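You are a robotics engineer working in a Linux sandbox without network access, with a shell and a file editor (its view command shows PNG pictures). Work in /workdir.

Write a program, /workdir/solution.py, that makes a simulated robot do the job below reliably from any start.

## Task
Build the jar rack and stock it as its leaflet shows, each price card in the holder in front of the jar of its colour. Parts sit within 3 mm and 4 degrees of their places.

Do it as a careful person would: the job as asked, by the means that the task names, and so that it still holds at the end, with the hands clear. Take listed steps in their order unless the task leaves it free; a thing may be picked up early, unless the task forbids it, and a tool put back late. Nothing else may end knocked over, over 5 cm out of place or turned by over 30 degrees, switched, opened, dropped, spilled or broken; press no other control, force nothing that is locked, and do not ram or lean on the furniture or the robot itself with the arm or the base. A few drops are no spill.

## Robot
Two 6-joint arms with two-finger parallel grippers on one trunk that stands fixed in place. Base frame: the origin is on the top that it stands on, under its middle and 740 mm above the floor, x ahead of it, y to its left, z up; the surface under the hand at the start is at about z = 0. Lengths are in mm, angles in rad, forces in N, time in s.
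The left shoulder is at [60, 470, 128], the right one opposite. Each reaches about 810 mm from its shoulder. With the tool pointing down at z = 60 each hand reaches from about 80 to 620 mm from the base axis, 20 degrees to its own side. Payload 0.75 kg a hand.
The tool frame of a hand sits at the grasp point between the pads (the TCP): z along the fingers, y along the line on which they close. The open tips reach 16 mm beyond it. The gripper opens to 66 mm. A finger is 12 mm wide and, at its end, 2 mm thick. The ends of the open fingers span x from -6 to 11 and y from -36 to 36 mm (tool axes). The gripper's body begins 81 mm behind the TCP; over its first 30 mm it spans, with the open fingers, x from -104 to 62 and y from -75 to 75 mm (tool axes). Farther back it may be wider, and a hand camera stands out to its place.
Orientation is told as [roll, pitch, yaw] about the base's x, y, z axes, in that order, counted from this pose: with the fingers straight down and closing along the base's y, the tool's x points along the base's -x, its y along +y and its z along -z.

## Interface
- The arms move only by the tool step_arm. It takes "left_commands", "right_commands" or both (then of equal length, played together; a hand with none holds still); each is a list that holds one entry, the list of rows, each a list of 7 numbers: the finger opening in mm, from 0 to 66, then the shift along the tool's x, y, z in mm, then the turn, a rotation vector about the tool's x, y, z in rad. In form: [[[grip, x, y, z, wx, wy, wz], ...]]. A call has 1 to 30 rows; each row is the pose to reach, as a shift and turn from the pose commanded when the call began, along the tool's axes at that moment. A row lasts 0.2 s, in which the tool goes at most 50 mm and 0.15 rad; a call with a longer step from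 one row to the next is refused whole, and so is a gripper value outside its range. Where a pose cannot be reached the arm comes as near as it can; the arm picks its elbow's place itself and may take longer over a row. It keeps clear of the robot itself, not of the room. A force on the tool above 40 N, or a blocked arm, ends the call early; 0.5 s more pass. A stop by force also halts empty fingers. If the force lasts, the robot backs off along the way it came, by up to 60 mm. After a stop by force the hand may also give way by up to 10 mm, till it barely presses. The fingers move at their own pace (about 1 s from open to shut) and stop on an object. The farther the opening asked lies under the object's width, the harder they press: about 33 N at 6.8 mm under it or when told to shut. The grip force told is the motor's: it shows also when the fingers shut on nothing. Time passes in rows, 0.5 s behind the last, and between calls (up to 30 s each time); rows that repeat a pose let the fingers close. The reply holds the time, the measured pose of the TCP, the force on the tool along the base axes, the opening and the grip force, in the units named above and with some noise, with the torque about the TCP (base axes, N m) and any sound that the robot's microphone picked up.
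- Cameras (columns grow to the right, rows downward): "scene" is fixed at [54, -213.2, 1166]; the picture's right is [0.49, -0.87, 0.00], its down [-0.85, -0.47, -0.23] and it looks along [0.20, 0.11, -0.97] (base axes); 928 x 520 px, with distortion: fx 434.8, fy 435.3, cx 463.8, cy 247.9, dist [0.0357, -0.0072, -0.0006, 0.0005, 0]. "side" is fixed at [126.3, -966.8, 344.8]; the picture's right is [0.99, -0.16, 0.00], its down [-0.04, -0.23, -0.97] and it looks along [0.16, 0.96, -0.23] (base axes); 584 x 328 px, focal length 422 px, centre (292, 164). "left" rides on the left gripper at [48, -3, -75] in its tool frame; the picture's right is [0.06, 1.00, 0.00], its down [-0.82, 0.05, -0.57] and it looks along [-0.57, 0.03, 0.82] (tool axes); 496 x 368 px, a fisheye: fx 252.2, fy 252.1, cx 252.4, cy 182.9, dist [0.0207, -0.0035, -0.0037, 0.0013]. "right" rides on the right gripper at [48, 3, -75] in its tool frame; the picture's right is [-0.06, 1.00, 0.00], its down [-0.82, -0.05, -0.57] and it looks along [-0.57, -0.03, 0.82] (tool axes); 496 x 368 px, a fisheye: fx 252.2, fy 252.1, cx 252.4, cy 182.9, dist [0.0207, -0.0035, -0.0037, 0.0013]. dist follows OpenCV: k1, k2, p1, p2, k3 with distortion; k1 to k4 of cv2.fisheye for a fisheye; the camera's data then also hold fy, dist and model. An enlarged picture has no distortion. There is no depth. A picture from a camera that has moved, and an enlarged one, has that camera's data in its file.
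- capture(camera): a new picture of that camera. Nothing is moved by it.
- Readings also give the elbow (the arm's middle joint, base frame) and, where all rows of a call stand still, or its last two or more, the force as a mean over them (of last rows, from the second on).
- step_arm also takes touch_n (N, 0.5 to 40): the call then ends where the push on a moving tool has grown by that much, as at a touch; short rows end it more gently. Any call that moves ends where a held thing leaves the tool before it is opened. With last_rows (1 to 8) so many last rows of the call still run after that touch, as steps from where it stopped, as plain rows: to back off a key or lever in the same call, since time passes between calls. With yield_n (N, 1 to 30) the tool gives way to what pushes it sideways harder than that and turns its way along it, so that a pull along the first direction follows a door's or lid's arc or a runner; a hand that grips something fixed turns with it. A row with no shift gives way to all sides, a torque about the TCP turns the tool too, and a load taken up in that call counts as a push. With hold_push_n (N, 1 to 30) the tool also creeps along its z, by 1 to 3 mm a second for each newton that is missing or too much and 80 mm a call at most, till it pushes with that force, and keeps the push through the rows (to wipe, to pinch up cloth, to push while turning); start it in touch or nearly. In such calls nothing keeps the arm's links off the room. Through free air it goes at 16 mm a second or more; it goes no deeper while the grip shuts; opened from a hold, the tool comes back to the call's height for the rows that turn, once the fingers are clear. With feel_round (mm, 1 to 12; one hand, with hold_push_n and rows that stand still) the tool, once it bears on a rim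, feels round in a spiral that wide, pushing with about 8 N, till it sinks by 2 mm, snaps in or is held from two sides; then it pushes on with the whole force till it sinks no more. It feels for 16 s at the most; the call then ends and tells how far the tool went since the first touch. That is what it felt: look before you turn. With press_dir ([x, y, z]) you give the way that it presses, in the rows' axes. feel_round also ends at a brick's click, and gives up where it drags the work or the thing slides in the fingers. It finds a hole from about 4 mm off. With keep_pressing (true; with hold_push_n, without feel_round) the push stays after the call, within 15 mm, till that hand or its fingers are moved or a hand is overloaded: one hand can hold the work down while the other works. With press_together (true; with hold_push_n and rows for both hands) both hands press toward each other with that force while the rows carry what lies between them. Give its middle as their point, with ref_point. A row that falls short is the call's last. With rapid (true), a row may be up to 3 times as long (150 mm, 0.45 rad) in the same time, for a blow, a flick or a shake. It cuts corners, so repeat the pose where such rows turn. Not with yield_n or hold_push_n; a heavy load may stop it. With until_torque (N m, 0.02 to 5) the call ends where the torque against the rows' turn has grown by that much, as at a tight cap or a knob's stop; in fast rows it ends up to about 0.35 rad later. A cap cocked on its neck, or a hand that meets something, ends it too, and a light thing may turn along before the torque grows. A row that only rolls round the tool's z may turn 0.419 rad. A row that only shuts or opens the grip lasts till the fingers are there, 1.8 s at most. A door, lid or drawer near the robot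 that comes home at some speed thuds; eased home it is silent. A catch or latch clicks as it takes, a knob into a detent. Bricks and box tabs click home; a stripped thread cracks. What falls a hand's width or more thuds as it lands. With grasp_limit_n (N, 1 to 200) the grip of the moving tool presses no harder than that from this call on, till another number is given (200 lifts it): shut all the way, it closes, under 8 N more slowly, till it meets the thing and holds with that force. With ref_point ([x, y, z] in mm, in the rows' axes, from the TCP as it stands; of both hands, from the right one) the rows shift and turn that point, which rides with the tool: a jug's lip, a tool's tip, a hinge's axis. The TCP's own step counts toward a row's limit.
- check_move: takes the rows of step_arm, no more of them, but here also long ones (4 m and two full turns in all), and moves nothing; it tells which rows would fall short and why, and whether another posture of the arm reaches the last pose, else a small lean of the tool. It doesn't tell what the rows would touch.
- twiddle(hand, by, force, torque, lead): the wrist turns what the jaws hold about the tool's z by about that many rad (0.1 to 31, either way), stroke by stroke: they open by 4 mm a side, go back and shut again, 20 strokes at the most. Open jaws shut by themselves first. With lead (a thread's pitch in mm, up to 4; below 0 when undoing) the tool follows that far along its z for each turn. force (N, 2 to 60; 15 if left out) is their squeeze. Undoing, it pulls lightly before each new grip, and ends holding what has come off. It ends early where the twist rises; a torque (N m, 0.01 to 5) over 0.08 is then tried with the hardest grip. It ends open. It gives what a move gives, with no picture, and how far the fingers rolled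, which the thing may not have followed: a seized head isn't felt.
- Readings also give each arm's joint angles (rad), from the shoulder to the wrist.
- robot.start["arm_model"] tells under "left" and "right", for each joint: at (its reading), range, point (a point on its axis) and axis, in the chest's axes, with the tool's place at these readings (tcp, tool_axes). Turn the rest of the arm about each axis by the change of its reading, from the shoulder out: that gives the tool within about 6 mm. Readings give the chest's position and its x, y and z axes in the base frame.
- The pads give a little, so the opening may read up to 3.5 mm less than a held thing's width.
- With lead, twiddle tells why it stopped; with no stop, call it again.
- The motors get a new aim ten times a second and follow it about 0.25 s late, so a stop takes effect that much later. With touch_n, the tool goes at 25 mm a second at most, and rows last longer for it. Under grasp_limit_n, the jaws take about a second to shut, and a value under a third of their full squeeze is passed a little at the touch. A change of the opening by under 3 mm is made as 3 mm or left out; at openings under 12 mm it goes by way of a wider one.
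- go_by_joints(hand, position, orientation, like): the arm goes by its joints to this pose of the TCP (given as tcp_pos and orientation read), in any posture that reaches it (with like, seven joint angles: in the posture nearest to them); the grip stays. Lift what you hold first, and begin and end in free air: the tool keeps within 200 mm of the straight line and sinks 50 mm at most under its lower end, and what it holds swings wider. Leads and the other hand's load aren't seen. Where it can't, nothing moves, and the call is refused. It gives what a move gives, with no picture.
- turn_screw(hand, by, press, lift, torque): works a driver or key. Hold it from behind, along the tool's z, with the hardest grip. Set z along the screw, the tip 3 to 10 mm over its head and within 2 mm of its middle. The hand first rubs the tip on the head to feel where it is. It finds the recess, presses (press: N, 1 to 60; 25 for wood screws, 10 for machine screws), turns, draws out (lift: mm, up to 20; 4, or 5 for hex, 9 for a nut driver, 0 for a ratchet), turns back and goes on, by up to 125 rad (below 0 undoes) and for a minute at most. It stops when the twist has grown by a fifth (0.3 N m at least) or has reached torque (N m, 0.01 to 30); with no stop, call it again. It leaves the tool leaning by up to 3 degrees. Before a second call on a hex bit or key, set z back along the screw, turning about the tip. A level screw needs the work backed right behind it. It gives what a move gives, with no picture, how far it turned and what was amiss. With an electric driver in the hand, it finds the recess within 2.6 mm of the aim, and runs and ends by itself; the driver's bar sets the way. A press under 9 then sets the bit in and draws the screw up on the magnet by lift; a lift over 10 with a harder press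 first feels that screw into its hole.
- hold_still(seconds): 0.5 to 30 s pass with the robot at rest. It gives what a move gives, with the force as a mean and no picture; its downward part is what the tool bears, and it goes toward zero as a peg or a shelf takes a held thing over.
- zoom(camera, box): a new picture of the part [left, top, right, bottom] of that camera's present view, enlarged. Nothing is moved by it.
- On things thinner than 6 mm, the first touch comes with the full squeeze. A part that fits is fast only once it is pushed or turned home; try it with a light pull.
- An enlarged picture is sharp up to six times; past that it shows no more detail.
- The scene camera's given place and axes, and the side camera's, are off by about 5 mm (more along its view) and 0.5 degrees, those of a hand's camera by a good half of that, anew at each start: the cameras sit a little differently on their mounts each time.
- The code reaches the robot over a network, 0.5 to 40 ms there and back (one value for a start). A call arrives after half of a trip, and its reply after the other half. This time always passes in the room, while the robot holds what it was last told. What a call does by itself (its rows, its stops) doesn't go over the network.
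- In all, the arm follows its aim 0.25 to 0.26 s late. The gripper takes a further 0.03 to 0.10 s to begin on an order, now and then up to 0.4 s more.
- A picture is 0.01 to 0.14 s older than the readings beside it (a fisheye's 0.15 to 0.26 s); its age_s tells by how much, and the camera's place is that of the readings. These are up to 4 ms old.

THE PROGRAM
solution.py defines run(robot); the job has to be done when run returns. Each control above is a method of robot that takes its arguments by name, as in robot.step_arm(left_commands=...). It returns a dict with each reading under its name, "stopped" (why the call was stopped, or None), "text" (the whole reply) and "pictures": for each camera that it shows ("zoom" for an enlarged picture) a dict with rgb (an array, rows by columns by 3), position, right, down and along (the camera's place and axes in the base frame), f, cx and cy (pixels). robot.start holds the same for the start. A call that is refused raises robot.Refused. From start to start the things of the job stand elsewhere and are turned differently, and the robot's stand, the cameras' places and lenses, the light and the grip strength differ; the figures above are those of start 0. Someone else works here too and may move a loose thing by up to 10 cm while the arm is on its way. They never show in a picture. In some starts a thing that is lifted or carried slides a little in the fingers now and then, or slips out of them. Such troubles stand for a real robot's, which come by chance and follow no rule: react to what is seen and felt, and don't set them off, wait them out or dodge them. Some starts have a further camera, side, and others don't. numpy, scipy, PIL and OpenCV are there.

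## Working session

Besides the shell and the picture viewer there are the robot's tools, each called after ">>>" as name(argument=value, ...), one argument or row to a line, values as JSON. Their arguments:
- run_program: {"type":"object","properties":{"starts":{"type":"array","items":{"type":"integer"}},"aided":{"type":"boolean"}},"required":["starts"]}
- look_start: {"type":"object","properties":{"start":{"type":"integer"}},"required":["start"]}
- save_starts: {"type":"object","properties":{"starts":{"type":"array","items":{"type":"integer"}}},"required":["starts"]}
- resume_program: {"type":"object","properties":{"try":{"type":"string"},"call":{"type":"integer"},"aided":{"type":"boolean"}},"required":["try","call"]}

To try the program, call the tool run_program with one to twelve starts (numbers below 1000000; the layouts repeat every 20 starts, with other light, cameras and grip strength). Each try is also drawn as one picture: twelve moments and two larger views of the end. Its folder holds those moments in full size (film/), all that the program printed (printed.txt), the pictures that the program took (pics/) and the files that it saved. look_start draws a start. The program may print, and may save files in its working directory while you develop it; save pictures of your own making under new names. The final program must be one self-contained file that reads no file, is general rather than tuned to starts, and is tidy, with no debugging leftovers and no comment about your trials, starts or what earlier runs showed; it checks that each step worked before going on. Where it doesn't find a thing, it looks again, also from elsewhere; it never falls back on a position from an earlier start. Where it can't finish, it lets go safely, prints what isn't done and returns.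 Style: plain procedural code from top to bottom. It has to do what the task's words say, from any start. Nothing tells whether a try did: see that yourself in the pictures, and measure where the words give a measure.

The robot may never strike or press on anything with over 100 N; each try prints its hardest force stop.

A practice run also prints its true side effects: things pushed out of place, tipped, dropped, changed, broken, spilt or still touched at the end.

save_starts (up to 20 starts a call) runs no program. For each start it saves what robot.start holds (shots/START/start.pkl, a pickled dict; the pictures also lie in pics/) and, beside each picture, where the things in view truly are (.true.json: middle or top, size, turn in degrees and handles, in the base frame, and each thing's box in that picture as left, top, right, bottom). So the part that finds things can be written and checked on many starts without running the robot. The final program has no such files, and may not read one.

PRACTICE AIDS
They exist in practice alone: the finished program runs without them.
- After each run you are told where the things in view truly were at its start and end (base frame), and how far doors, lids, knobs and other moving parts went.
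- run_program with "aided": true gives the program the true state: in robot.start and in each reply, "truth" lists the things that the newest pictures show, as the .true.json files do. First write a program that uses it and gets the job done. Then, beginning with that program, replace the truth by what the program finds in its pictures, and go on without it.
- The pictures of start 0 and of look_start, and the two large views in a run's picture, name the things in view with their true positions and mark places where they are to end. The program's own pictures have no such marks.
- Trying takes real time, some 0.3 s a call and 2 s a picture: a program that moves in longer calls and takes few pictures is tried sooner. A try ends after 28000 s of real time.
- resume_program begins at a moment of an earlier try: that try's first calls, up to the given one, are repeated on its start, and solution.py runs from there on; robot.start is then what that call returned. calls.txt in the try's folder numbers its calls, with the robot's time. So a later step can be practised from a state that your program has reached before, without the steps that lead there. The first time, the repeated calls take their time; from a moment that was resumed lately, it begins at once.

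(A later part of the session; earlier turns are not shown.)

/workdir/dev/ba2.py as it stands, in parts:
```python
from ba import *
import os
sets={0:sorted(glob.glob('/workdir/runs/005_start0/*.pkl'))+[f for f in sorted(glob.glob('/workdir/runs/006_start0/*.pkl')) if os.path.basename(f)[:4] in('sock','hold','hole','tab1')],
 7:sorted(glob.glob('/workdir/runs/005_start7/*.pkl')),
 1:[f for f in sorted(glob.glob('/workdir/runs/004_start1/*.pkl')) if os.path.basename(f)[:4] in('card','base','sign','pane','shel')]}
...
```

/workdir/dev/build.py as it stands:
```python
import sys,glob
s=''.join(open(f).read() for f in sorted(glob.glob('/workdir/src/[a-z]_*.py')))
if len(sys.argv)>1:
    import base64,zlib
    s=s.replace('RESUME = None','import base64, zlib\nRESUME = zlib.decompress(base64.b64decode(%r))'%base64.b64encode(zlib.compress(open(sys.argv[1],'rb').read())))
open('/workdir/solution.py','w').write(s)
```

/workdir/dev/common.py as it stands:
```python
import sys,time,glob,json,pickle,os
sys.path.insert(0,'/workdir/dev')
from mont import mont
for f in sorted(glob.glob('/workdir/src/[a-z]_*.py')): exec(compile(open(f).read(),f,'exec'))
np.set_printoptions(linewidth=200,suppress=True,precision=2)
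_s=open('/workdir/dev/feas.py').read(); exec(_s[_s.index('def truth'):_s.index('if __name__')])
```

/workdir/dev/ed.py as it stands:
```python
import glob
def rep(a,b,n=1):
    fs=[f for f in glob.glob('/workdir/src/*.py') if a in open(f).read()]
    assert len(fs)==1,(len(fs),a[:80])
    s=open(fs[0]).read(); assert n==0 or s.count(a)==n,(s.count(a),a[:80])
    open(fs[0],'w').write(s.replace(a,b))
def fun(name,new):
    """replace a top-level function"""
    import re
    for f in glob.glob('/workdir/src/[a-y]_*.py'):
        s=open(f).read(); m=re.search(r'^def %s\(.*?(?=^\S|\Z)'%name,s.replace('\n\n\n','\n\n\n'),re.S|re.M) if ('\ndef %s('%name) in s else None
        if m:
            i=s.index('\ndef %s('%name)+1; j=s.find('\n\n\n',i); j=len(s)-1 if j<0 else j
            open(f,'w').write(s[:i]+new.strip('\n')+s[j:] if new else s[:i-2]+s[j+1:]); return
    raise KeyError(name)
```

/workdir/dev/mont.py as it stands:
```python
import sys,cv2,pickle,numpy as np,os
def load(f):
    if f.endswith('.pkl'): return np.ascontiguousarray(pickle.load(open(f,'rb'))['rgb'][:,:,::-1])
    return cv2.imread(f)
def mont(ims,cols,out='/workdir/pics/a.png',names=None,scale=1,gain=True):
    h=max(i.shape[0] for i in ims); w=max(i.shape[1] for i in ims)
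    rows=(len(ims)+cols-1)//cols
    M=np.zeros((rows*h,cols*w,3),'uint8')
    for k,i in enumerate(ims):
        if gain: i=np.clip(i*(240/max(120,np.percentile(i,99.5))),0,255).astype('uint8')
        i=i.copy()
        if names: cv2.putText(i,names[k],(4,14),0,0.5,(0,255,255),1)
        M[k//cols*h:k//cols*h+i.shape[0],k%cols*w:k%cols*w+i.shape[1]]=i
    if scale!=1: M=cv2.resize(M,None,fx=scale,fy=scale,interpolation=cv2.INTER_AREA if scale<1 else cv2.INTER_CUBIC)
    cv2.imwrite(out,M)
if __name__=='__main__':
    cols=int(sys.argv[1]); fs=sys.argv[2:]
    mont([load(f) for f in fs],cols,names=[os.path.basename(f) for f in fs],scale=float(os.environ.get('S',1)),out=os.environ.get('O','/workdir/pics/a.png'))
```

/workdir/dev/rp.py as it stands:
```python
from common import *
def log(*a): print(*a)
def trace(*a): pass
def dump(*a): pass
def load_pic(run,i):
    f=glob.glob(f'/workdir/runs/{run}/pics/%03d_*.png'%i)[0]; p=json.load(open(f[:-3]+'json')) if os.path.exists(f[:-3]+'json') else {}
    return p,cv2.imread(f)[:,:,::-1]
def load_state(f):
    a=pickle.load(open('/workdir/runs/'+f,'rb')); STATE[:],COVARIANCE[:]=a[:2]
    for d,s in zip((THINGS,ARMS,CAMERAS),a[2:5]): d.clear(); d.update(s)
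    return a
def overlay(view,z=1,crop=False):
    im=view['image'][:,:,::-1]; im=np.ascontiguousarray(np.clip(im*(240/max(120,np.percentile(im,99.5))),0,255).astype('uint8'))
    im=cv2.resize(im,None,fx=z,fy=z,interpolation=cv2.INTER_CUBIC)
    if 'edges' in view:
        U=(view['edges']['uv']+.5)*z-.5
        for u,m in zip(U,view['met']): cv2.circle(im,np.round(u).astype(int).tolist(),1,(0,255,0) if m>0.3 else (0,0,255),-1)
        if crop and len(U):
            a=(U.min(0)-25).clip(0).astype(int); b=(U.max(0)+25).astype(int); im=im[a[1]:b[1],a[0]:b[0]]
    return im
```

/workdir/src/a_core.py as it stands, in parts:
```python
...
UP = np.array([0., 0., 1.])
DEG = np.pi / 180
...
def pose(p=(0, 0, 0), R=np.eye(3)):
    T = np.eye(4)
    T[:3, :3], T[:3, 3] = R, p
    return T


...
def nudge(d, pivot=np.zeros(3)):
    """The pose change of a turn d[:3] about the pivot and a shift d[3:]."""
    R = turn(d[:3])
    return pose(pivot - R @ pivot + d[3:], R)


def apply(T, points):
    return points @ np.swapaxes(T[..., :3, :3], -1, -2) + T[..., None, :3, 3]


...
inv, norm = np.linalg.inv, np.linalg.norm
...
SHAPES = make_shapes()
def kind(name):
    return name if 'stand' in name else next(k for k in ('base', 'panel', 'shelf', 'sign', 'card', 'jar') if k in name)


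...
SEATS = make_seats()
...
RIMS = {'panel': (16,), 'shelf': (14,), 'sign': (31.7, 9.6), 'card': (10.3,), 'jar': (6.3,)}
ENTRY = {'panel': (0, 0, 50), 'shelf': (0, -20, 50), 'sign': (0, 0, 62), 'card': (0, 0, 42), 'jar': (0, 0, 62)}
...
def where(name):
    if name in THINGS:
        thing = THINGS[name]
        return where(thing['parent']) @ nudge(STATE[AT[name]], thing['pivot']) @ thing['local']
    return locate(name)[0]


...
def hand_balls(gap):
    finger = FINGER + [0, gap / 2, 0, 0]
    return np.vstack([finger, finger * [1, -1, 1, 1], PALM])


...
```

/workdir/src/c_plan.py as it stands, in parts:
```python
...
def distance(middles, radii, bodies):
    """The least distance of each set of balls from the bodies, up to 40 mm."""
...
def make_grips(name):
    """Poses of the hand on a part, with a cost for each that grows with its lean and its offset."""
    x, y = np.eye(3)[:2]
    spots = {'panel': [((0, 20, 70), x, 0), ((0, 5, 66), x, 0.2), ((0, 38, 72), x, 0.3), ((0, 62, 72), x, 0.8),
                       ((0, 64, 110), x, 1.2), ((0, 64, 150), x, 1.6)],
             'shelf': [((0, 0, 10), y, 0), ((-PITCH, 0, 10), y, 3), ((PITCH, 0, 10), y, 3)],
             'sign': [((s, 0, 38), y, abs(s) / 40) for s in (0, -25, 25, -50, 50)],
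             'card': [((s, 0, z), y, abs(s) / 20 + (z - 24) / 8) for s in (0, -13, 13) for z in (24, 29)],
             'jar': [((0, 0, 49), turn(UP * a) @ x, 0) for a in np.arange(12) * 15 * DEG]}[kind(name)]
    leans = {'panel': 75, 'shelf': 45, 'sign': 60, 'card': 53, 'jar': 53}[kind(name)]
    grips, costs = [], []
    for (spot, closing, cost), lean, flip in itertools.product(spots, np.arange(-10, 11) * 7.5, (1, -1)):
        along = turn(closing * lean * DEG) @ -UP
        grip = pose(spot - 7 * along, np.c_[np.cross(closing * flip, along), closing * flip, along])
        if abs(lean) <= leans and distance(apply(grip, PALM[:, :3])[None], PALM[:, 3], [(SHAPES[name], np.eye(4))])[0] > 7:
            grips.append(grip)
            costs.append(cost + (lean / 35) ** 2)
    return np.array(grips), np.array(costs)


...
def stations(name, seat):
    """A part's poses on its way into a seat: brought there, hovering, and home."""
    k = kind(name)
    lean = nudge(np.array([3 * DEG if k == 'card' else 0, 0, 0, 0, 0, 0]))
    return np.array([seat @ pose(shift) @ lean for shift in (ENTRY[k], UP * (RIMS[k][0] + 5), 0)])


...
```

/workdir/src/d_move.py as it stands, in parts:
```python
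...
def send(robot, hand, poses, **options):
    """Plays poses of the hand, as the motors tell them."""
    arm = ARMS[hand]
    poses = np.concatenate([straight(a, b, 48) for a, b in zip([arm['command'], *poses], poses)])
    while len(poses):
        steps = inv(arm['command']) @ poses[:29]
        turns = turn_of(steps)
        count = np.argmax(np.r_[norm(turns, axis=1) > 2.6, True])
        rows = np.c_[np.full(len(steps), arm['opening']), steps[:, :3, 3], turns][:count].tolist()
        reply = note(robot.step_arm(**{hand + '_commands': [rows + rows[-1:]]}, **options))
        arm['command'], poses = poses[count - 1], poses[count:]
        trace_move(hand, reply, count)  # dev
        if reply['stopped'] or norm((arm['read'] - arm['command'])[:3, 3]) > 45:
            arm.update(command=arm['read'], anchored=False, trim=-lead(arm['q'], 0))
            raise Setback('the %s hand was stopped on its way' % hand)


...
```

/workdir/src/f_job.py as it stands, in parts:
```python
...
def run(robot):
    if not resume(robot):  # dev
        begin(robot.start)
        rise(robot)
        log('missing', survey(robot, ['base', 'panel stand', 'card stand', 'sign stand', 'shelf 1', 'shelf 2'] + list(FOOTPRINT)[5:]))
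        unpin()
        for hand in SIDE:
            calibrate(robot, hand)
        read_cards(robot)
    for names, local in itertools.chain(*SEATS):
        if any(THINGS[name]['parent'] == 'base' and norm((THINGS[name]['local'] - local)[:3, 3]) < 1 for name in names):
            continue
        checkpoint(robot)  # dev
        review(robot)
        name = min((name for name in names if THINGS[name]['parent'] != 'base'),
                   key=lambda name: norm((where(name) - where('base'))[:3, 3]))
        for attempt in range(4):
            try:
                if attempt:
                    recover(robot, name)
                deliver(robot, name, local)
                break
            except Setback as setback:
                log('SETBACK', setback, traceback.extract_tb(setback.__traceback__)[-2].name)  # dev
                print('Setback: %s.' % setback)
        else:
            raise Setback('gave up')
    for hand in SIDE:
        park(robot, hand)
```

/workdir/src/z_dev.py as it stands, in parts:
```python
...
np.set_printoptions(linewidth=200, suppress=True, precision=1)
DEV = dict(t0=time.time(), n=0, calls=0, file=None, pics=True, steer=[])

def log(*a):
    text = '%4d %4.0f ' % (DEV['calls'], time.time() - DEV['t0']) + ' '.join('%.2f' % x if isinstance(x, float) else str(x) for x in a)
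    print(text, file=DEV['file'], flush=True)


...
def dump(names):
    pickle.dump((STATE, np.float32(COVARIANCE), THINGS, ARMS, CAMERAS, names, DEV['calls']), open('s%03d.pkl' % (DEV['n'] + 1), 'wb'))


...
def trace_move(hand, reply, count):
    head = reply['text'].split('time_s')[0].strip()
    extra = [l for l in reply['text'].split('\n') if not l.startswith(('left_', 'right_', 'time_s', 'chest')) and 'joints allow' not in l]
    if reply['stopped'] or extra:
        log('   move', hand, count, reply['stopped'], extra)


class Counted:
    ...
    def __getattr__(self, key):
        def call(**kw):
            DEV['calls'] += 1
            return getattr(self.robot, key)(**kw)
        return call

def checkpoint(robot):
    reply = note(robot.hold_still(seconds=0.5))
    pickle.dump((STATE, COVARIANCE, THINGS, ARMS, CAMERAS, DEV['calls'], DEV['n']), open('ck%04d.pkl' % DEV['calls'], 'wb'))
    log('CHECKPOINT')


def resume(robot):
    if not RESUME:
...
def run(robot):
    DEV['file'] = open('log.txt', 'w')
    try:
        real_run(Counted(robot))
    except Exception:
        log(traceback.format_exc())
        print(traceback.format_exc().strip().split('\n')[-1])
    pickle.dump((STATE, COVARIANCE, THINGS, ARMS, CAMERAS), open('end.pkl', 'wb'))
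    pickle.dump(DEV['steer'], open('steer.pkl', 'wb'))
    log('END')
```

```bash
cd /workdir; cat > dev/lg.sh <<'E'
#!/bin/bash
awk -v a=${2:-0} -v b=${3:-99999} '$1+0>=a && $1+0<=b' /workdir/runs/$1/log.txt | grep -v " pic \|CHECK" | cut -c1-130 | awk '{ $2=""; printf "%s |", $0; if ($0 ~ /seated|SETB/) print "" }' | sed 's/  */ /g; s/inspect [a-z]* [a-z0-9]* */i/g'; echo
E
dev/lg.sh 019_start2 259 420; awk '$1>=259 && $1<=290' runs/019_start2/log.txt | grep " pic " | cut -c1-200
```

```text
259 plan purple card 2.21 right |265 i[0.7, 57.8] [0.8 0.6 0.6] |268 i[0.8, 63.2] [0.7 0.5 0.6] |272 at grip purple card [-0.1 -0. -0.1] [ 0.9 -0.6 0.2] |282 i[0.7, 113.4] [0.2 0.3 0.2] |286 i[0.8, 110.2] [0.2 0.3 0.1] |291 hover 14.7 [-0.5 -0.9] |292 sink 7.9 [-0.3 -0.7] |293 sink 3.3 [-1. -1.2] |294 sink 3.4 [-0.1 -1.5] |295 SETBACK the purple card does not go into its place deliver |
301 i[0.7, 102.2] [0.2 0.4 0.2] |305 i[0.8, 110.2] [0.2 0.4 0.1] |310 hover 13.3 [0.5 0.4] |311 sink 5.4 [-0.3 -0.8] |312 sink 3.3 [-0.4 -1.5] |313 sink 3.3 [-0.5 -1.5] |314 SETBACK the purple card does not go into its place deliver |
320 i[0.7, 99.2] [0.2 0.4 0.2] |324 i[0.8, 110.2] [0.2 0.4 0.1] |325 hover 13.8 [-0.1 -0.6] |326 sink 6.7 [-0.2 -0.5] |327 sink 3.1 [-0.4 -1.3] |328 sink 3.5 [-0.3 -1.5] |329 SETBACK the purple card does not go into its place deliver |
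335 i[0.7, 109.8] [0.2 0.4 0.2] |339 i[0.8, 113.2] [0.2 0.4 0.1] |344 hover 13.5 [0. 0.3] |345 sink 4.6 [0.2 0.6] |346 sink 0.8 [-0. -0.3] |353 i[0.7, 95.4] [0.2 0.4 0.1] |353 seated purple card 0.75 95.40 [ 4.8 -0.1 -0. ] [ 0.1 -0.1 0.2] |
355 plan pink card 2.25 right |360 i[0.8, 92.6] [0.7 0.4 0.5] |364 i[0.8, 81.4] [0.7 0.4 0.5] |366 at grip pink card [-0.2 0.1 -0.2] [-0.7 -0.4 0.3] |374 i[0.8, 104.2] [0.2 0.3 0.1] |378 i[0.9, 90.4] [0.1 0.3 0.1] |381 hover 13.5 [0.2 0. ] |382 sink 4.9 [ 0.3 -0.3] |383 sink 5.2 [-1. -1.7] |384 SETBACK the pink card does not go into its place deliver |
390 i[0.9, 104.4] [0.2 0.4 0.1] |394 i[0.8, 90.4] [0.1 0.3 0.1] |399 hover 12.8 [0. 0.7] |400 sink 4.6 [0.3 0.1] |401 sink 5.3 [ 0.2 -0.5] |402 SETBACK the pink card does not go into its place deliver |
408 i[0.8, 105.4] [0.2 0.4 0.1] |412 i[0.9, 92.4] [0.1 0.3 0.1] |415 hover 13.2 [-0.2 -0.4] |416 sink 6.8 [-0.3 -0.8] |417 sink 5.9 [-0.2 -1.3] |419 hover 14.1 [-1. 0.4] |420 sink 5.4 [-0.7 -0.3] |
 259  490    pic 85 scene f595 base 0.57/90 panelst 0.79/57 panel1 0.51/7 panel2 0.38/9 cardst 0.40/53 signst 0.75/24 sign 0.33/35 shelf1 0.80/78 shelf2 0.82/75 purplecard 0.00/4 pinkcard 0.73/4 bluec
 264  500    pic 86 right f467 cardst 0.18/108 purplecard 0.73/39 pinkcard 0.79/32 bluecard 0.84/18 redcard 0.89/17 yellowcard 0.93/14
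 265  501    pic 87 scene f3569 panel2 0.91/19 cardst 0.37/120 sign 0.87/56 redjar 0.76/21 greenjar 0.88/14 purplecard 0.64/18 pinkcard 0.78/23 bluecard 0.78/24 redcard 0.82/12 greencard 0.80/23
 267  504    pic 88 right f380 cardst 0.22/107 purplecard 0.80/59 pinkcard 0.81/26 bluecard 0.85/18 redcard 0.89/17 yellowcard 0.92/27
 268  505    pic 89 scene f3576 panel2 0.90/23 cardst 0.44/93 sign 0.87/54 shelf1 0.84/20 redjar 0.79/22 greenjar 0.86/15 purplecard 0.54/4 pinkcard 0.75/23 bluecard 0.75/24 redcard 0.87/5 greencard 0
 277  524    pic 90 right f395 panel2 0.84/24 signst 0.89/29 sign 0.94/17 shelf1 0.93/105 shelf2 0.91/120 purplecard 0.60/29
 278  525    pic 91 scene f3566 base 0.77/47 panel1 0.67/25 panel2 0.62/35 cardst 0.80/27 signst 0.71/68 sign 0.94/130 shelf1 0.89/272 shelf2 0.91/230 purplecard 0.10/9 greencard 0.88/6
 281  537    pic 92 left f926 base 0.84/24 panel2 0.89/71 cardst 0.83/4 sign 0.88/50 shelf1 0.65/164 shelf2 0.94/15 bluejar 0.89/4 purplecard 0.86/66 redcard 0.20/9
 282  538    pic 93 scene f3566 base 0.76/42 panel1 0.68/23 panel2 0.62/35 cardst 0.81/27 signst 0.76/56 sign 0.94/130 shelf1 0.89/270 shelf2 0.90/231 purplecard 0.10/9 greencard 0.88/6
 284  543    pic 94 left f918 base 0.87/41 panel2 0.83/62 cardst 0.80/22 sign 0.81/20 shelf1 0.46/157 shelf2 0.92/46 bluejar 0.93/4 purplecard 0.90/72 pinkcard 0.73/6 redcard 0.33/15
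 285  544    pic 95 right f393 panel2 0.80/11 signst 0.91/16 shelf1 0.90/114 shelf2 0.91/134 purplecard 0.76/29
 286  545    pic 96 scene f3566 base 0.73/97 panel1 0.73/28 panel2 0.56/38 cardst 0.82/24 signst 0.75/60 sign 0.94/142 shelf1 0.88/256 shelf2 0.90/269 purplecard 0.65/9
```

```bash
cd /workdir; awk '$1>=374 && $1<=384' runs/019_start2/log.txt | grep " pic " | cut -c1-50; S=0.8 python3 dev/mont.py 3 runs/019_start2/v094.jpg runs/019_start2/v095.jpg runs/019_start2/v086.jpg; python3 - <<'E'
import sys; sys.path.insert(0,'/workdir/dev')
from rp import *
load_state('019_start2/end.pkl'); G=inv(where('pink card'))@where('right'); print(G); print(inv(where('base'))@where('right'))
b=hand_balls(1.6); T=where('base')@stations('pink card',SEATS[4][1][1])[2]@G
for n in ('sign','shelf 1','shelf 2','panel 1','panel 2'):
    d=np.array([distance(apply(T,x[None,:3])[None],x[3:],[(SHAPES[n],where(n))])[0] for x in b]); print(n,d.min(),b[d.argmin()])
E
```

```text
 374  691    pic 133 scene f3566 base 0.78/187 pan
 376  694    pic 134 left f740 base 0.87/55 panel1
 377  695    pic 135 right f386 shelf1 0.91/114 sh
 378  696    pic 136 scene f3566 base 0.77/236 pan
[[ 1.   -0.    0.01 -0.85]
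 [-0.   -1.   -0.    0.05]
 [ 0.01  0.   -1.   33.87]
 [ 0.    0.    0.    1.  ]]
[[  1.    -0.     0.02   0.19]
 [ -0.    -1.     0.04  -5.84]
 [  0.01  -0.04  -1.   184.46]
 [  0.     0.     0.     1.  ]]
sign 2.3460143493844923 [-18. -70. -86.   5.]
shelf 1 6.567366288454423 [-3.  2. 14.  2.]
shelf 2 40.0 [-3.  2. 14.  2.]
panel 1 40.0 [-3.  2. 14.  2.]
panel 2 40.0 [-3.  2. 14.  2.]
```

View /workdir/pics/a.png

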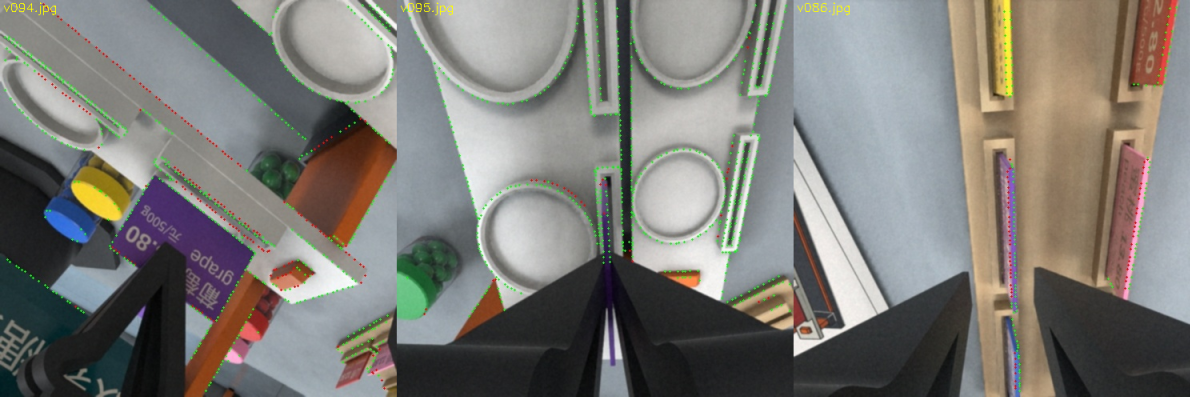

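```bash
cd /workdir; PYTHONPATH=/workdir/dev python3 - <<'E'
from ed import *
rep("""    k = kind(name)
    lean = nudge(np.array([3 * DEG if k == 'card' else 0, 0, 0, 0, 0, 0]))
    return np.array([seat @ pose(shift) @ lean for shift in (ENTRY[k], UP * (RIMS[k][0] + 5), 0)])""",
"""    return np.array([seat @ pose(shift) for shift in (ENTRY[kind(name)], UP * (RIMS[kind(name)][0] + 5), 0)])""")
rep("abs(s) / 20 + (z - 24) / 8) for s in (0, -13, 13) for z in (24, 29)]","abs(s) / 20 + (z - 25) / 8) for s in (0, -13, 13) for z in (25, 32)]")
rep("        trace_move(hand, reply, count)  # dev\n","        trace_move(hand, reply, count)  # dev\n")
rep("""            return getattr(self.robot, key)(**kw)
""","""            reply = getattr(self.robot, key)(**kw)
            if reply.get('truth'):
                DEV['truth'].append((DEV['calls'], DEV['n'] + 1, reply['truth']))
            return reply
""")
rep("steer=[])","steer=[], truth=[])")
rep("    log('END')","    pickle.dump(DEV['truth'], open('truth.pkl', 'wb'))\n    log('END')")
rep("""        checkpoint(robot)  # dev
""","""        checkpoint(robot)  # dev
""")
rep("    log('CHECKPOINT')","    log('CHECKPOINT')\n    DEV['steps'] = DEV.get('steps', 0) + 1\n    if DEV['steps'] > STEPS_MAX:\n        raise RuntimeError('enough')")
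rep("RESUME = None","STEPS_MAX = 99\nRESUME = None")
s=open('/workdir/dev/build.py').read()
s=s.replace("if len(sys.argv)>1:","import os\ns=s.replace('STEPS_MAX = 99','STEPS_MAX = '+os.environ.get('N','99'))\nif len(sys.argv)>1:")
open('/workdir/dev/build.py','w').write(s)
E
ls runs/019_start2/ck* runs/019_start6/ck*| tr '\n' ' '; N=4 python3 dev/build.py runs/019_start2/ck0258.pkl
```

```text
runs/019_start2/ck0057.pkl runs/019_start2/ck0096.pkl runs/019_start2/ck0140.pkl runs/019_start2/ck0176.pkl runs/019_start2/ck0216.pkl runs/019_start2/ck0258.pkl runs/019_start2/ck0354.pkl runs/019_start6/ck0060.pkl runs/019_start6/ck0093.pkl 
```

>>> resume_program(
  try="019_start2",
  call=258,
  aided=true,
)

```text
start 2: the program ran to its end; ended at 701 s after 252 calls; force stops 0; side effects: jr card blue is still touched; picture: runs/020_start2/film.png
truly, at the start (base frame, mm): jar rack base middle [245.0, -20.0, 15.0], turned 157.0 degrees; stepped side panel middle [526.0, 247.0, 104.0], turned -97.0 degrees; stepped side panel middle [517.0, 178.0, 104.0], turned -97.0 degrees; jar shelf middle [326.0, 360.0, 9.0], turned 83.0 degrees; jar shelf middle [581.0, 339.0, 9.0], turned -3.0 degrees; rack sign middle [472.0, -17.0, 36.0], turned -80.0 degrees; red sweet jar middle [320.0, -335.0, 30.0], turned -95.0 degrees; red price card middle [419.0, -382.0, 25.0], turned -100.0 degrees; yellow sweet jar middle [198.0, -248.0, 30.0], turned -125.0 degrees; yellow price card middle [461.0, -389.0, 25.0], turned -100.0 degrees; green sweet jar middle [307.0, -202.0, 30.0], turned -110.0 degrees; green price card middle [442.0, -248.0, 25.0], turned -100.0 degrees; purple sweet jar middle [235.0, -433.0, 30.0], turned -71.0 degrees; purple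 price card middle [473.0, -322.0, 25.0], turned -100.0 degrees; pink sweet jar middle [312.0, -416.0, 30.0], turned -145.0 degrees; pink price card middle [430.0, -315.0, 25.0], turned -100.0 degrees
truly, at the end (base frame, mm): jar rack base middle [245.0, -20.0, 15.0], turned 157.0 degrees; stepped side panel middle [132.0, 27.0, 108.0], turned 157.0 degrees; stepped side panel middle [357.0, -67.0, 108.0], turned 157.0 degrees; jar shelf middle [262.0, 20.0, 57.0], turned 157.0 degrees; jar shelf middle [237.0, -38.0, 111.0], turned 157.0 degrees; rack sign middle [220.0, -78.0, 197.0], turned 157.0 degrees; red sweet jar middle [320.0, -335.0, 30.0], turned -95.0 degrees; red price card middle [416.0, -382.0, 25.0], turned -99.0 degrees; yellow sweet jar middle [198.0, -248.0, 30.0], turned -125.0 degrees; yellow price card middle [463.0, -390.0, 25.0], turned -99.0 degrees; green sweet jar middle [307.0, -202.0, 30.0], turned -110.0 degrees; green price card middle [441.0, -249.0, 25.0], turned -99.0 degrees; purple sweet jar middle [235.0, -433.0, 30.0], turned -71.0 degrees; purple price card middle [313.0, -43.0, 127.0], turned 157.0 degrees; pink sweet jar middle [312.0, -416.0, 30.0], turned -145.0 degrees; pink price card middle [247.0, -15.0, 127.0], turned 157.0 degrees
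Setback: the blue card does not go into its place.
Setback: the blue card does not go into its place.
Setback: the blue card does not go into its place.
Setback: the blue card does not go into its place.
<run_path>.Setback: gave up
```

```bash
cd /workdir; ls; wc -l src/*; cat src/a_core.py
```

```text
dev
pics
runs
shots
solution.py
src
start0
  348 src/a_core.py
  322 src/b_see.py
  260 src/c_plan.py
  145 src/d_move.py
  210 src/e_look.py
  252 src/f_job.py
   92 src/z_dev.py
 1629 total
"""Builds the sweet jar rack and stocks it, in the order of its leaflet.

One Kalman filter holds the places of the parts, of the cameras and the arms' errors. It is fed
by fitting the parts' edges to pictures. Moves are planned against the same model of the table.
Lengths are in mm, angles in rad. A part's origin is the middle of its foot; its front is -y.
"""
import itertools

import cv2
import numpy as np
from scipy.spatial.distance import cdist
from scipy.spatial.transform import Rotation

SIDE = {'left': -1, 'right': 1}
OTHER = {'left': 'right', 'right': 'left'}
UP = np.array([0., 0., 1.])
DEG = np.pi / 180
RANDOM = np.random.default_rng(0)


class Setback(Exception):
    """A step did not work; the parts are looked for again and the step is tried anew."""


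# ---------------------------------------------------------------- geometry

def turn(vector):
    return cv2.Rodrigues(np.array(vector, float))[0]


def turn_of(R):
    return Rotation.from_matrix(R[..., :3, :3]).as_rotvec()


def pose(p=(0, 0, 0), R=np.eye(3)):
    T = np.eye(4)
    T[:3, :3], T[:3, 3] = R, p
    return T


def flat(x, y, z=0, yaw=0):
    return pose((x, y, z), turn(UP * yaw))


def shifted(T, shift):
    T = T.copy()
    T[..., :3, 3] += shift
    return T


def nudge(d, pivot=np.zeros(3)):
    """The pose change of a turn d[:3] about the pivot and a shift d[3:]."""
    R = turn(d[:3])
    return pose(pivot - R @ pivot + d[3:], R)


def apply(T, points):
    return points @ np.swapaxes(T[..., :3, :3], -1, -2) + T[..., None, :3, 3]


def twist(R, p):
    """Maps a small turn and shift at p, along the axes R, to a turn and shift at the origin."""
    return np.block([[R, np.zeros((3, 3))], [np.cross(p, R.T).T, R]])


def spin(axis, angles, offset=(0, 0, 0)):
    T = np.tile(pose(offset), (len(angles), 1, 1))
    i, j = (axis + 1) % 3, (axis + 2) % 3
    T[:, i, i] = T[:, j, j] = np.cos(angles)
    T[:, j, i], T[:, i, j] = np.sin(angles), -np.sin(angles)
    return T


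inv, norm = np.linalg.inv, np.linalg.norm


# ---------------------------------------------------------------- the parts

COLOURS = {'orange': (225, 105, 25), 'teal': (56, 98, 103), 'wood': (186, 160, 124),
           'red': (205, 45, 50), 'yellow': (240, 205, 40), 'green': (45, 165, 80),
           'blue': (45, 105, 215), 'purple': (115, 60, 180), 'pink': (240, 140, 195)}
GREYS = {'white': 3, 'table': 2, 'dark': 1, 'glass': 0}
MATERIALS = list(COLOURS) + list(GREYS)
UPPER_ROW, LOWER_ROW = ('purple', 'pink', 'blue'), ('red', 'yellow', 'green')
SOCKET_X, BASE_TOP, SHELF_TOP, PITCH, RING_Y, HOLDER_Y = 122.1, 14.1, 7.2, 72, 5.1, -24.6
STEPS = {LOWER_ROW: (-43.6, 33.8), UPPER_ROW: (20.4, 87.8)}


def prism(outline, axis, low, high, material):
    """A convex piece: its planes, and its edges with the normals of the faces that meet there."""
    A, B = (np.insert(np.array(outline, float), axis, level, 1) for level in sorted((low, high)))
    A1, B1, n, along = np.roll(A, -1, 0), np.roll(B, -1, 0), len(A), np.eye(3)[axis]
    sides = np.cross(A1 - A, along)
    sides *= (np.sign((sides * (A - A.mean(0))).sum(1)) / norm(sides, axis=1))[:, None]
    normals = np.vstack([sides, -along, along])
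    return dict(normal=normals, offset=(normals * np.vstack([A, A[0], B[0]])).sum(1),
                start=np.vstack([A, B, A]), end=np.vstack([A1, B1, B]), face1=np.vstack([sides] * 3),
                face2=np.vstack([[-along] * n, [along] * n, np.roll(sides, 1, 0)]),
                low=A.min(0)[None], high=B.max(0)[None], material=[MATERIALS.index(material)])


def box(x0, x1, y0, y1, z0, z1, material):
    return prism([(x0, y0), (x1, y0), (x1, y1), (x0, y1)], 2, z0, z1, material)


def disc(x, y, radius, z0, z1, material):
    a = np.arange(24) * np.pi / 12
    return prism(np.c_[x + radius * np.cos(a), y + radius * np.sin(a)], 2, z0, z1, material)


def socket(x, y, half_x, half_y, wall, funnel, z0, z1, material):
    return [prism([(c + s * h, z0), (c + s * (h + wall), z0), (c + s * (h + wall), z1),
                   (c + s * (h + funnel), z1), (c + s * h, z1 - 1.5 * funnel)],
                  axis, c2 - h2 - wall, c2 + h2 + wall, material)
            for s in (-1, 1) for axis, c, h, c2, h2 in ((1, x, half_x, y, half_y), (0, y, half_y, x, half_x))]


def tab(y0, y1, z0, z1, bevel):
    outline = [(y0, z0), (y1, z0), (y1, z1 - bevel), (y1 - bevel, z1), (y0 + bevel, z1), (y0, z1 - bevel)]
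    return prism(outline, 0, -4, 4, 'orange')


def shape(pieces):
    """Joins convex pieces, and sets sample points along their edges every 1.5 mm."""
    S = {key: np.concatenate([p[key] for p in pieces]) for key in pieces[0]}
    planes = np.array([len(p['offset']) for p in pieces])
    length = norm(S['end'] - S['start'], axis=1)
    counts = np.maximum(1, (length / 1.5).astype(int))
    edge = np.repeat(np.arange(len(counts)), counts)
    part = np.concatenate([(np.arange(c) + 0.5) / c for c in counts])
    span = (S['end'] - S['start'])[edge]
    S.update(first=np.cumsum(planes) - planes, piece=np.repeat(np.arange(len(pieces)), planes),
             point=S['start'][edge] + span * part[:, None], tangent=span / length[edge, None],
             face1=S['face1'][edge], face2=S['face2'][edge], inset=np.minimum(part, 1 - part) * length[edge],
             paint=np.repeat(S['material'], 3 * (planes - 2))[edge], rank=np.arange(len(edge)) * 0.618034 % 1,
             edge=edge, bounds=np.array([S['low'].min(0), S['high'].max(0)]))
    hull, gaps = [], norm(S['point'], axis=1) + 100
    while gaps.max() > 13:
        hull.append(S['point'][gaps.argmax()])
        gaps = np.minimum(gaps, norm(S['point'] - hull[-1], axis=1))
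    S['hull'] = np.array(hull)
    return S


def make_shapes():
    base = [box(-145, 145, -85.4, 85.4, 0, BASE_TOP, 'dark'), box(-110, 110, -82.6, -76, BASE_TOP, 17, 'orange')]
    panel = [box(-4, 4, -75, 75, 0, 33.8, 'orange'), box(-4, 4, -11.4, 75, 33.8, 87.8, 'orange'),
             box(-4, 4, 52.8, 75, 87.8, 164.8, 'orange'), tab(52.8, 61.2, 164.8, 187, 2.5), tab(66.5, 75, 164.8, 187, 2.5)]
    panel += [tab(y - 12, y + 12, z, z + 14, 3) for y, z in STEPS.values()]
    shelf = [box(-117.2, 117.2, -29, 29, 0, SHELF_TOP, 'white')]
    sign = [box(-140, 140, -1.9, 1.9, 9.6, 55, 'teal'), box(-117.3, 117.3, -1.9, 1.9, 0, 9.6, 'teal')]
    panel_stand = [box(-59.8, 59.8, -82.7, 82.7, 0, 10, 'wood')]
    for s in (-1, 1):
        base += socket(s * SOCKET_X, 0, 4.1, 75.1, 4.3, 1.6, BASE_TOP, 30, 'dark')
        shelf += [box(s * 126.8, s * 140, -29, 29, 0, SHELF_TOP, 'white')]
        shelf += [box(s * 117.2, s * 126.8, t * 12.8, t * 29, 0, SHELF_TOP, 'white') for t in (-1, 1)]
        sign += [box(s * 126.7, s * 140, -1.9, 1.9, 0, 9.6, 'teal')]
        panel_stand += socket(s * 35, 0, 4.5, 75.5, 3.8, 1.5, 10, 26.2, 'wood')
    card_stand = [box(-102.7, 102.7, -33.7, 33.7, 0, 8, 'wood')]
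    for s in (-1, 0, 1):
        shelf += [disc(s * PITCH, RING_Y, 24.1, SHELF_TOP, 13.5, 'white')]
        shelf += socket(s * PITCH, HOLDER_Y, 25.5, 1.2, 3.1, 0.9, SHELF_TOP, 17.5, 'white')
        card_stand += [box(s * 68 - 29, s * 68 + 29, y - 4.5, y + 4.5, 8, 17.6, 'wood') for y in (-21, 21)]
    pieces = {'base': base, 'panel': panel, 'shelf': shelf, 'sign': sign, 'panel stand': panel_stand,
              'sign stand': [box(-70, 70, -21.9, 21.9, 0, 8, 'wood'), box(-60, 60, -13.3, 13.3, 8, 22.5, 'wood')],
              'card stand': card_stand}
    for colour in UPPER_ROW + LOWER_ROW:
        pieces[colour + ' jar'] = [disc(0, 0, 20.3, 47.4, 60, colour), disc(0, 0, 20, 0, 47.4, 'glass')]
        pieces[colour + ' card'] = [box(-24.9, 24.9, -0.8, 0.8, 0, 34, colour)]
    shapes = {name: shape(p) for name, p in pieces.items()}
    for name in ('panel', 'shelf'):
        shapes[name + ' 1'] = shapes[name + ' 2'] = shapes.pop(name)
    return shapes


SHAPES = make_shapes()


def kind(name):
    return name if 'stand' in name else next(k for k in ('base', 'panel', 'shelf', 'sign', 'card', 'jar') if k in name)


def make_seats():
    """The leaflet's steps in order: each a list of (parts that may go there, pose on the base)."""
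    shelves = {row: flat(0, y, BASE_TOP + z) for row, (y, z) in STEPS.items()}

    def stock(row, what, y):
        return [((colour + ' ' + what,), shelves[row] @ flat((i - 1) * PITCH, y, SHELF_TOP))
                for i, colour in enumerate(row)]

    return [[(('panel 1', 'panel 2'), flat(s * SOCKET_X, 0, BASE_TOP)) for s in (-1, 1)],
            [(('shelf 1', 'shelf 2'), shelves[LOWER_ROW])], [(('shelf 1', 'shelf 2'), shelves[UPPER_ROW])],
            [(('sign',), flat(0, 63.85, BASE_TOP + 155.2))],
            stock(UPPER_ROW, 'card', HOLDER_Y) + stock(LOWER_ROW, 'card', HOLDER_Y),
            stock(UPPER_ROW, 'jar', RING_Y), stock(LOWER_ROW, 'jar', RING_Y)]


SEATS = make_seats()

# Per kind of part: its width in the fingers, the opening for taking it, the heights over its seat at
# which it can catch, where it is brought first (seen from the seat), and how far it is lifted when taken.
WIDTH = {'panel': 8, 'shelf': 58, 'sign': 4, 'card': 1.6, 'jar': 40.6}
OPENING = {'panel': 26, 'shelf': 66, 'sign': 24, 'card': 17, 'jar': 58}
RIMS = {'panel': (16,), 'shelf': (14,), 'sign': (31.7, 9.6), 'card': (10.3,), 'jar': (6.3,)}
ENTRY = {'panel': (0, 0, 50), 'shelf': (0, -20, 50), 'sign': (0, 0, 62), 'card': (0, 0, 42), 'jar': (0, 0, 62)}
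LIFT = {'panel': 55, 'shelf': 55, 'sign': 50, 'card': 55, 'jar': 80}


# ---------------------------------------------------------------- the filter's state

ARM_ERRORS = {'foot': [0.015] * 3 + [3] * 3, 'joints': [0.015, 0.02, 0.025, 0.05, 0.05, 0.05],
              'tool': [0.004] * 3 + [0.6] * 3, 'play': [0.004] * 3 + [0.8] * 3, 'camera': [0.008] * 3 + [3] * 3}
BLOCKS = ['scene'] + [hand + ' ' + error for hand in SIDE for error in ARM_ERRORS] + list(SHAPES)
AT = {name: slice(6 * i, 6 * i + 6) for i, name in enumerate(BLOCKS)}
STATE = np.zeros(6 * len(BLOCKS))
COVARIANCE = np.eye(len(STATE))
THINGS = {}  # name -> its parent (None, a hand or a thing), its pose there, and the pivot of its errors
ARMS = {}  # hand -> its readings, its last command and its camera's data


def reset(block, sigma):
    at = AT[block]
    STATE[at] = COVARIANCE[at] = COVARIANCE[:, at] = 0
    COVARIANCE[at, at] = np.diag(np.square(sigma))


def loosen(block, sigma):
    COVARIANCE[AT[block], AT[block]] += np.diag(np.square(sigma))


def put(name, parent, local, sigma):
    THINGS[name] = dict(parent=parent, local=local, pivot=np.zeros(3) if parent in SIDE else local[:3, 3])
    reset(name, sigma)


def held_by(hand):
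    return next((name for name, thing in THINGS.items() if thing['parent'] == hand), None)


def locate(name):
    """The pose of a thing or a hand, and how it moves with the filter's state."""
    J = np.zeros((6, len(STATE)))
    if name is None:
        return np.eye(4), J
    if name in SIDE:
        frames = links(name, ARMS[name]['q'])[0]
        T = frames[5]
        J[:, AT[name + ' foot']] = twist(np.eye(3), shoulder(name))
        J[:, AT[name + ' tool']] = J[:, AT[name + ' play']] = twist(T[:3, :3], T[:3, 3])
        for i, (F, axis) in enumerate(zip(frames, AXES)):
            J[:, AT[name + ' joints'].start + i] = twist(F[:3, :3], F[:3, 3])[:, axis] * (SIDE[name] if axis == 2 else 1)
        return T, J
    thing = THINGS[name]
    T, J = locate(thing['parent'])
    J[:, AT[name]] = twist(T[:3, :3], apply(T, thing['pivot'][None])[0])
    return T @ nudge(STATE[AT[name]], thing['pivot']) @ thing['local'], J


def where(name):
    if name in THINGS:
        thing = THINGS[name]
        return where(thing['parent']) @ nudge(STATE[AT[name]], thing['pivot']) @ thing['local']
    return locate(name)[0]


# ---------------------------------------------------------------- the arms

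AXES = (2, 1, 1, 2, 1, 2)
UPPER_ARM, ELBOW_BEND, FOREARM, WRIST = 305.94, 0.1974, 300., 199.8
LOW = np.array([-2.2, -1.7, 0.4, -2.9, 0.25, -2.9])
HIGH = np.array([2.2, 1.19, 2.95, 2.9, 2.1, 2.9])
HAND_DOWN = np.diag([-1., 1., -1.])


def shoulder(hand):
    return np.array([60., -470. * SIDE[hand], 128.])


def chain(hand, Q):
    """The six link frames for each row of joint angles, as the motors tell them."""
    elbow = UPPER_ARM * np.array([np.sin(ELBOW_BEND), 0, np.cos(ELBOW_BEND)])
    frames = [np.eye(4)]
    for q, axis, offset in zip(np.atleast_2d(Q).T, AXES, (shoulder(hand), 0, elbow, UP * FOREARM, 0, UP * WRIST)):
        frames.append(frames[-1] @ spin(axis, q * (SIDE[hand] if axis == 2 else 1), offset))
    return np.stack(frames[1:], 1)


def unchain(hand, poses):
    """The joint angles for poses of the hand, as the motors tell them."""
    T, s = np.reshape(poses, (-1, 4, 4)), SIDE[hand]
    w = T[:, :3, 3] - T[:, :3, 2] * WRIST - shoulder(hand)
    heading = np.arctan2(w[:, 1], w[:, 0])
    bend = np.arccos(np.clip(((w * w).sum(1) - UPPER_ARM ** 2 - FOREARM ** 2) / (2 * UPPER_ARM * FOREARM), -1, 1))
    lift = np.arctan2(norm(w[:, :2], axis=1), w[:, 2]) - np.arctan2(np.sin(bend), UPPER_ARM / FOREARM + np.cos(bend))
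    M = np.swapaxes(spin(2, heading) @ spin(1, lift + bend), 1, 2) @ T
    return np.c_[s * heading, lift - ELBOW_BEND, bend + ELBOW_BEND, s * np.arctan2(M[:, 1, 2], M[:, 0, 2]),
                 np.arccos(M[:, 2, 2].clip(-1, 1)), s * np.arctan2(M[:, 2, 1], -M[:, 2, 0])]


def arm_errors(hand):
    foot, joints, tool, play = (STATE[AT[hand + ' ' + error]] for error in ('foot', 'joints', 'tool', 'play'))
    return nudge(foot, shoulder(hand)), joints, nudge(tool + play)


def links(hand, Q):
    """The link frames as they truly lie."""
    foot, joints, tool = arm_errors(hand)
    frames = foot @ chain(hand, Q + joints)
    frames[:, 5] = frames[:, 5] @ tool
    return frames


def solve(hand, poses):
    """Joint readings that bring the hand truly to each pose, and whether they are within reach."""
    foot, joints, tool = arm_errors(hand)
    Q = unchain(hand, inv(foot) @ np.reshape(poses, (-1, 4, 4)) @ inv(tool))
    return Q - joints, ((Q - joints > LOW) & (Q - joints < HIGH)).all(1) & (Q[:, 2] > LOW[2])


def balls(xs, ys, zs, radius):
    return [(x, y, z, radius) for x in xs for y in ys for z in zs]


FINGER = np.array(balls((-3, 2, 7), [1.2], [14], 2) + balls((-4, 1, 6), [2], [7], 3) + balls((-5, 0, 6), [4], [-1], 4.5)
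                  + balls((-7, 6), [7], [-11], 7) + balls((-9, 6), [10], [-22], 10) + balls((-11, 7), [13], [-35], 12)
                  + balls((-15, 0, 14), [14], (-50, -66), 13))
PALM = np.array(balls((-18, 15), np.arange(-70, 71, 10), [-86], 5) + balls((-8, 6), np.arange(-60, 61, 20), [-97], 15)
                + balls((32, 47), (-6, 6), [-90], 16) + balls([-9], [0], [-120], 32)
                + balls((-52, -72, -92), [0], [-118], 26) + balls([0], [0], (-160, -200), 42))
UPPER_BALLS = np.array(balls([0], [0], (70, 140, 210), 48) + balls([15], [0], [290], 62))
FOREARM_BALLS = np.array(balls([0], [0], [0], 55) + balls([0], [0], np.arange(60, 271, 35), 36))


def hand_balls(gap):
    finger = FINGER + [0, gap / 2, 0, 0]
    return np.vstack([finger, finger * [1, -1, 1, 1], PALM])


def arm_balls(frames, gap, load=np.zeros((0, 3))):
    """Middles and radii of the balls that stand for an arm: upper arm, forearm, hand, load."""
    groups = ((1, UPPER_BALLS), (2, FOREARM_BALLS), (5, hand_balls(gap)), (5, np.c_[load, np.zeros(len(load))]))
    return (np.concatenate([apply(frames[:, link], b[:, :3]) for link, b in groups], 1),
            np.concatenate([b[:, 3] for _, b in groups]))


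def present_balls(hand):
    middles, radii = arm_balls(links(hand, ARMS[hand]['q']), ARMS[hand]['gap'])
    return middles[0], radii
```

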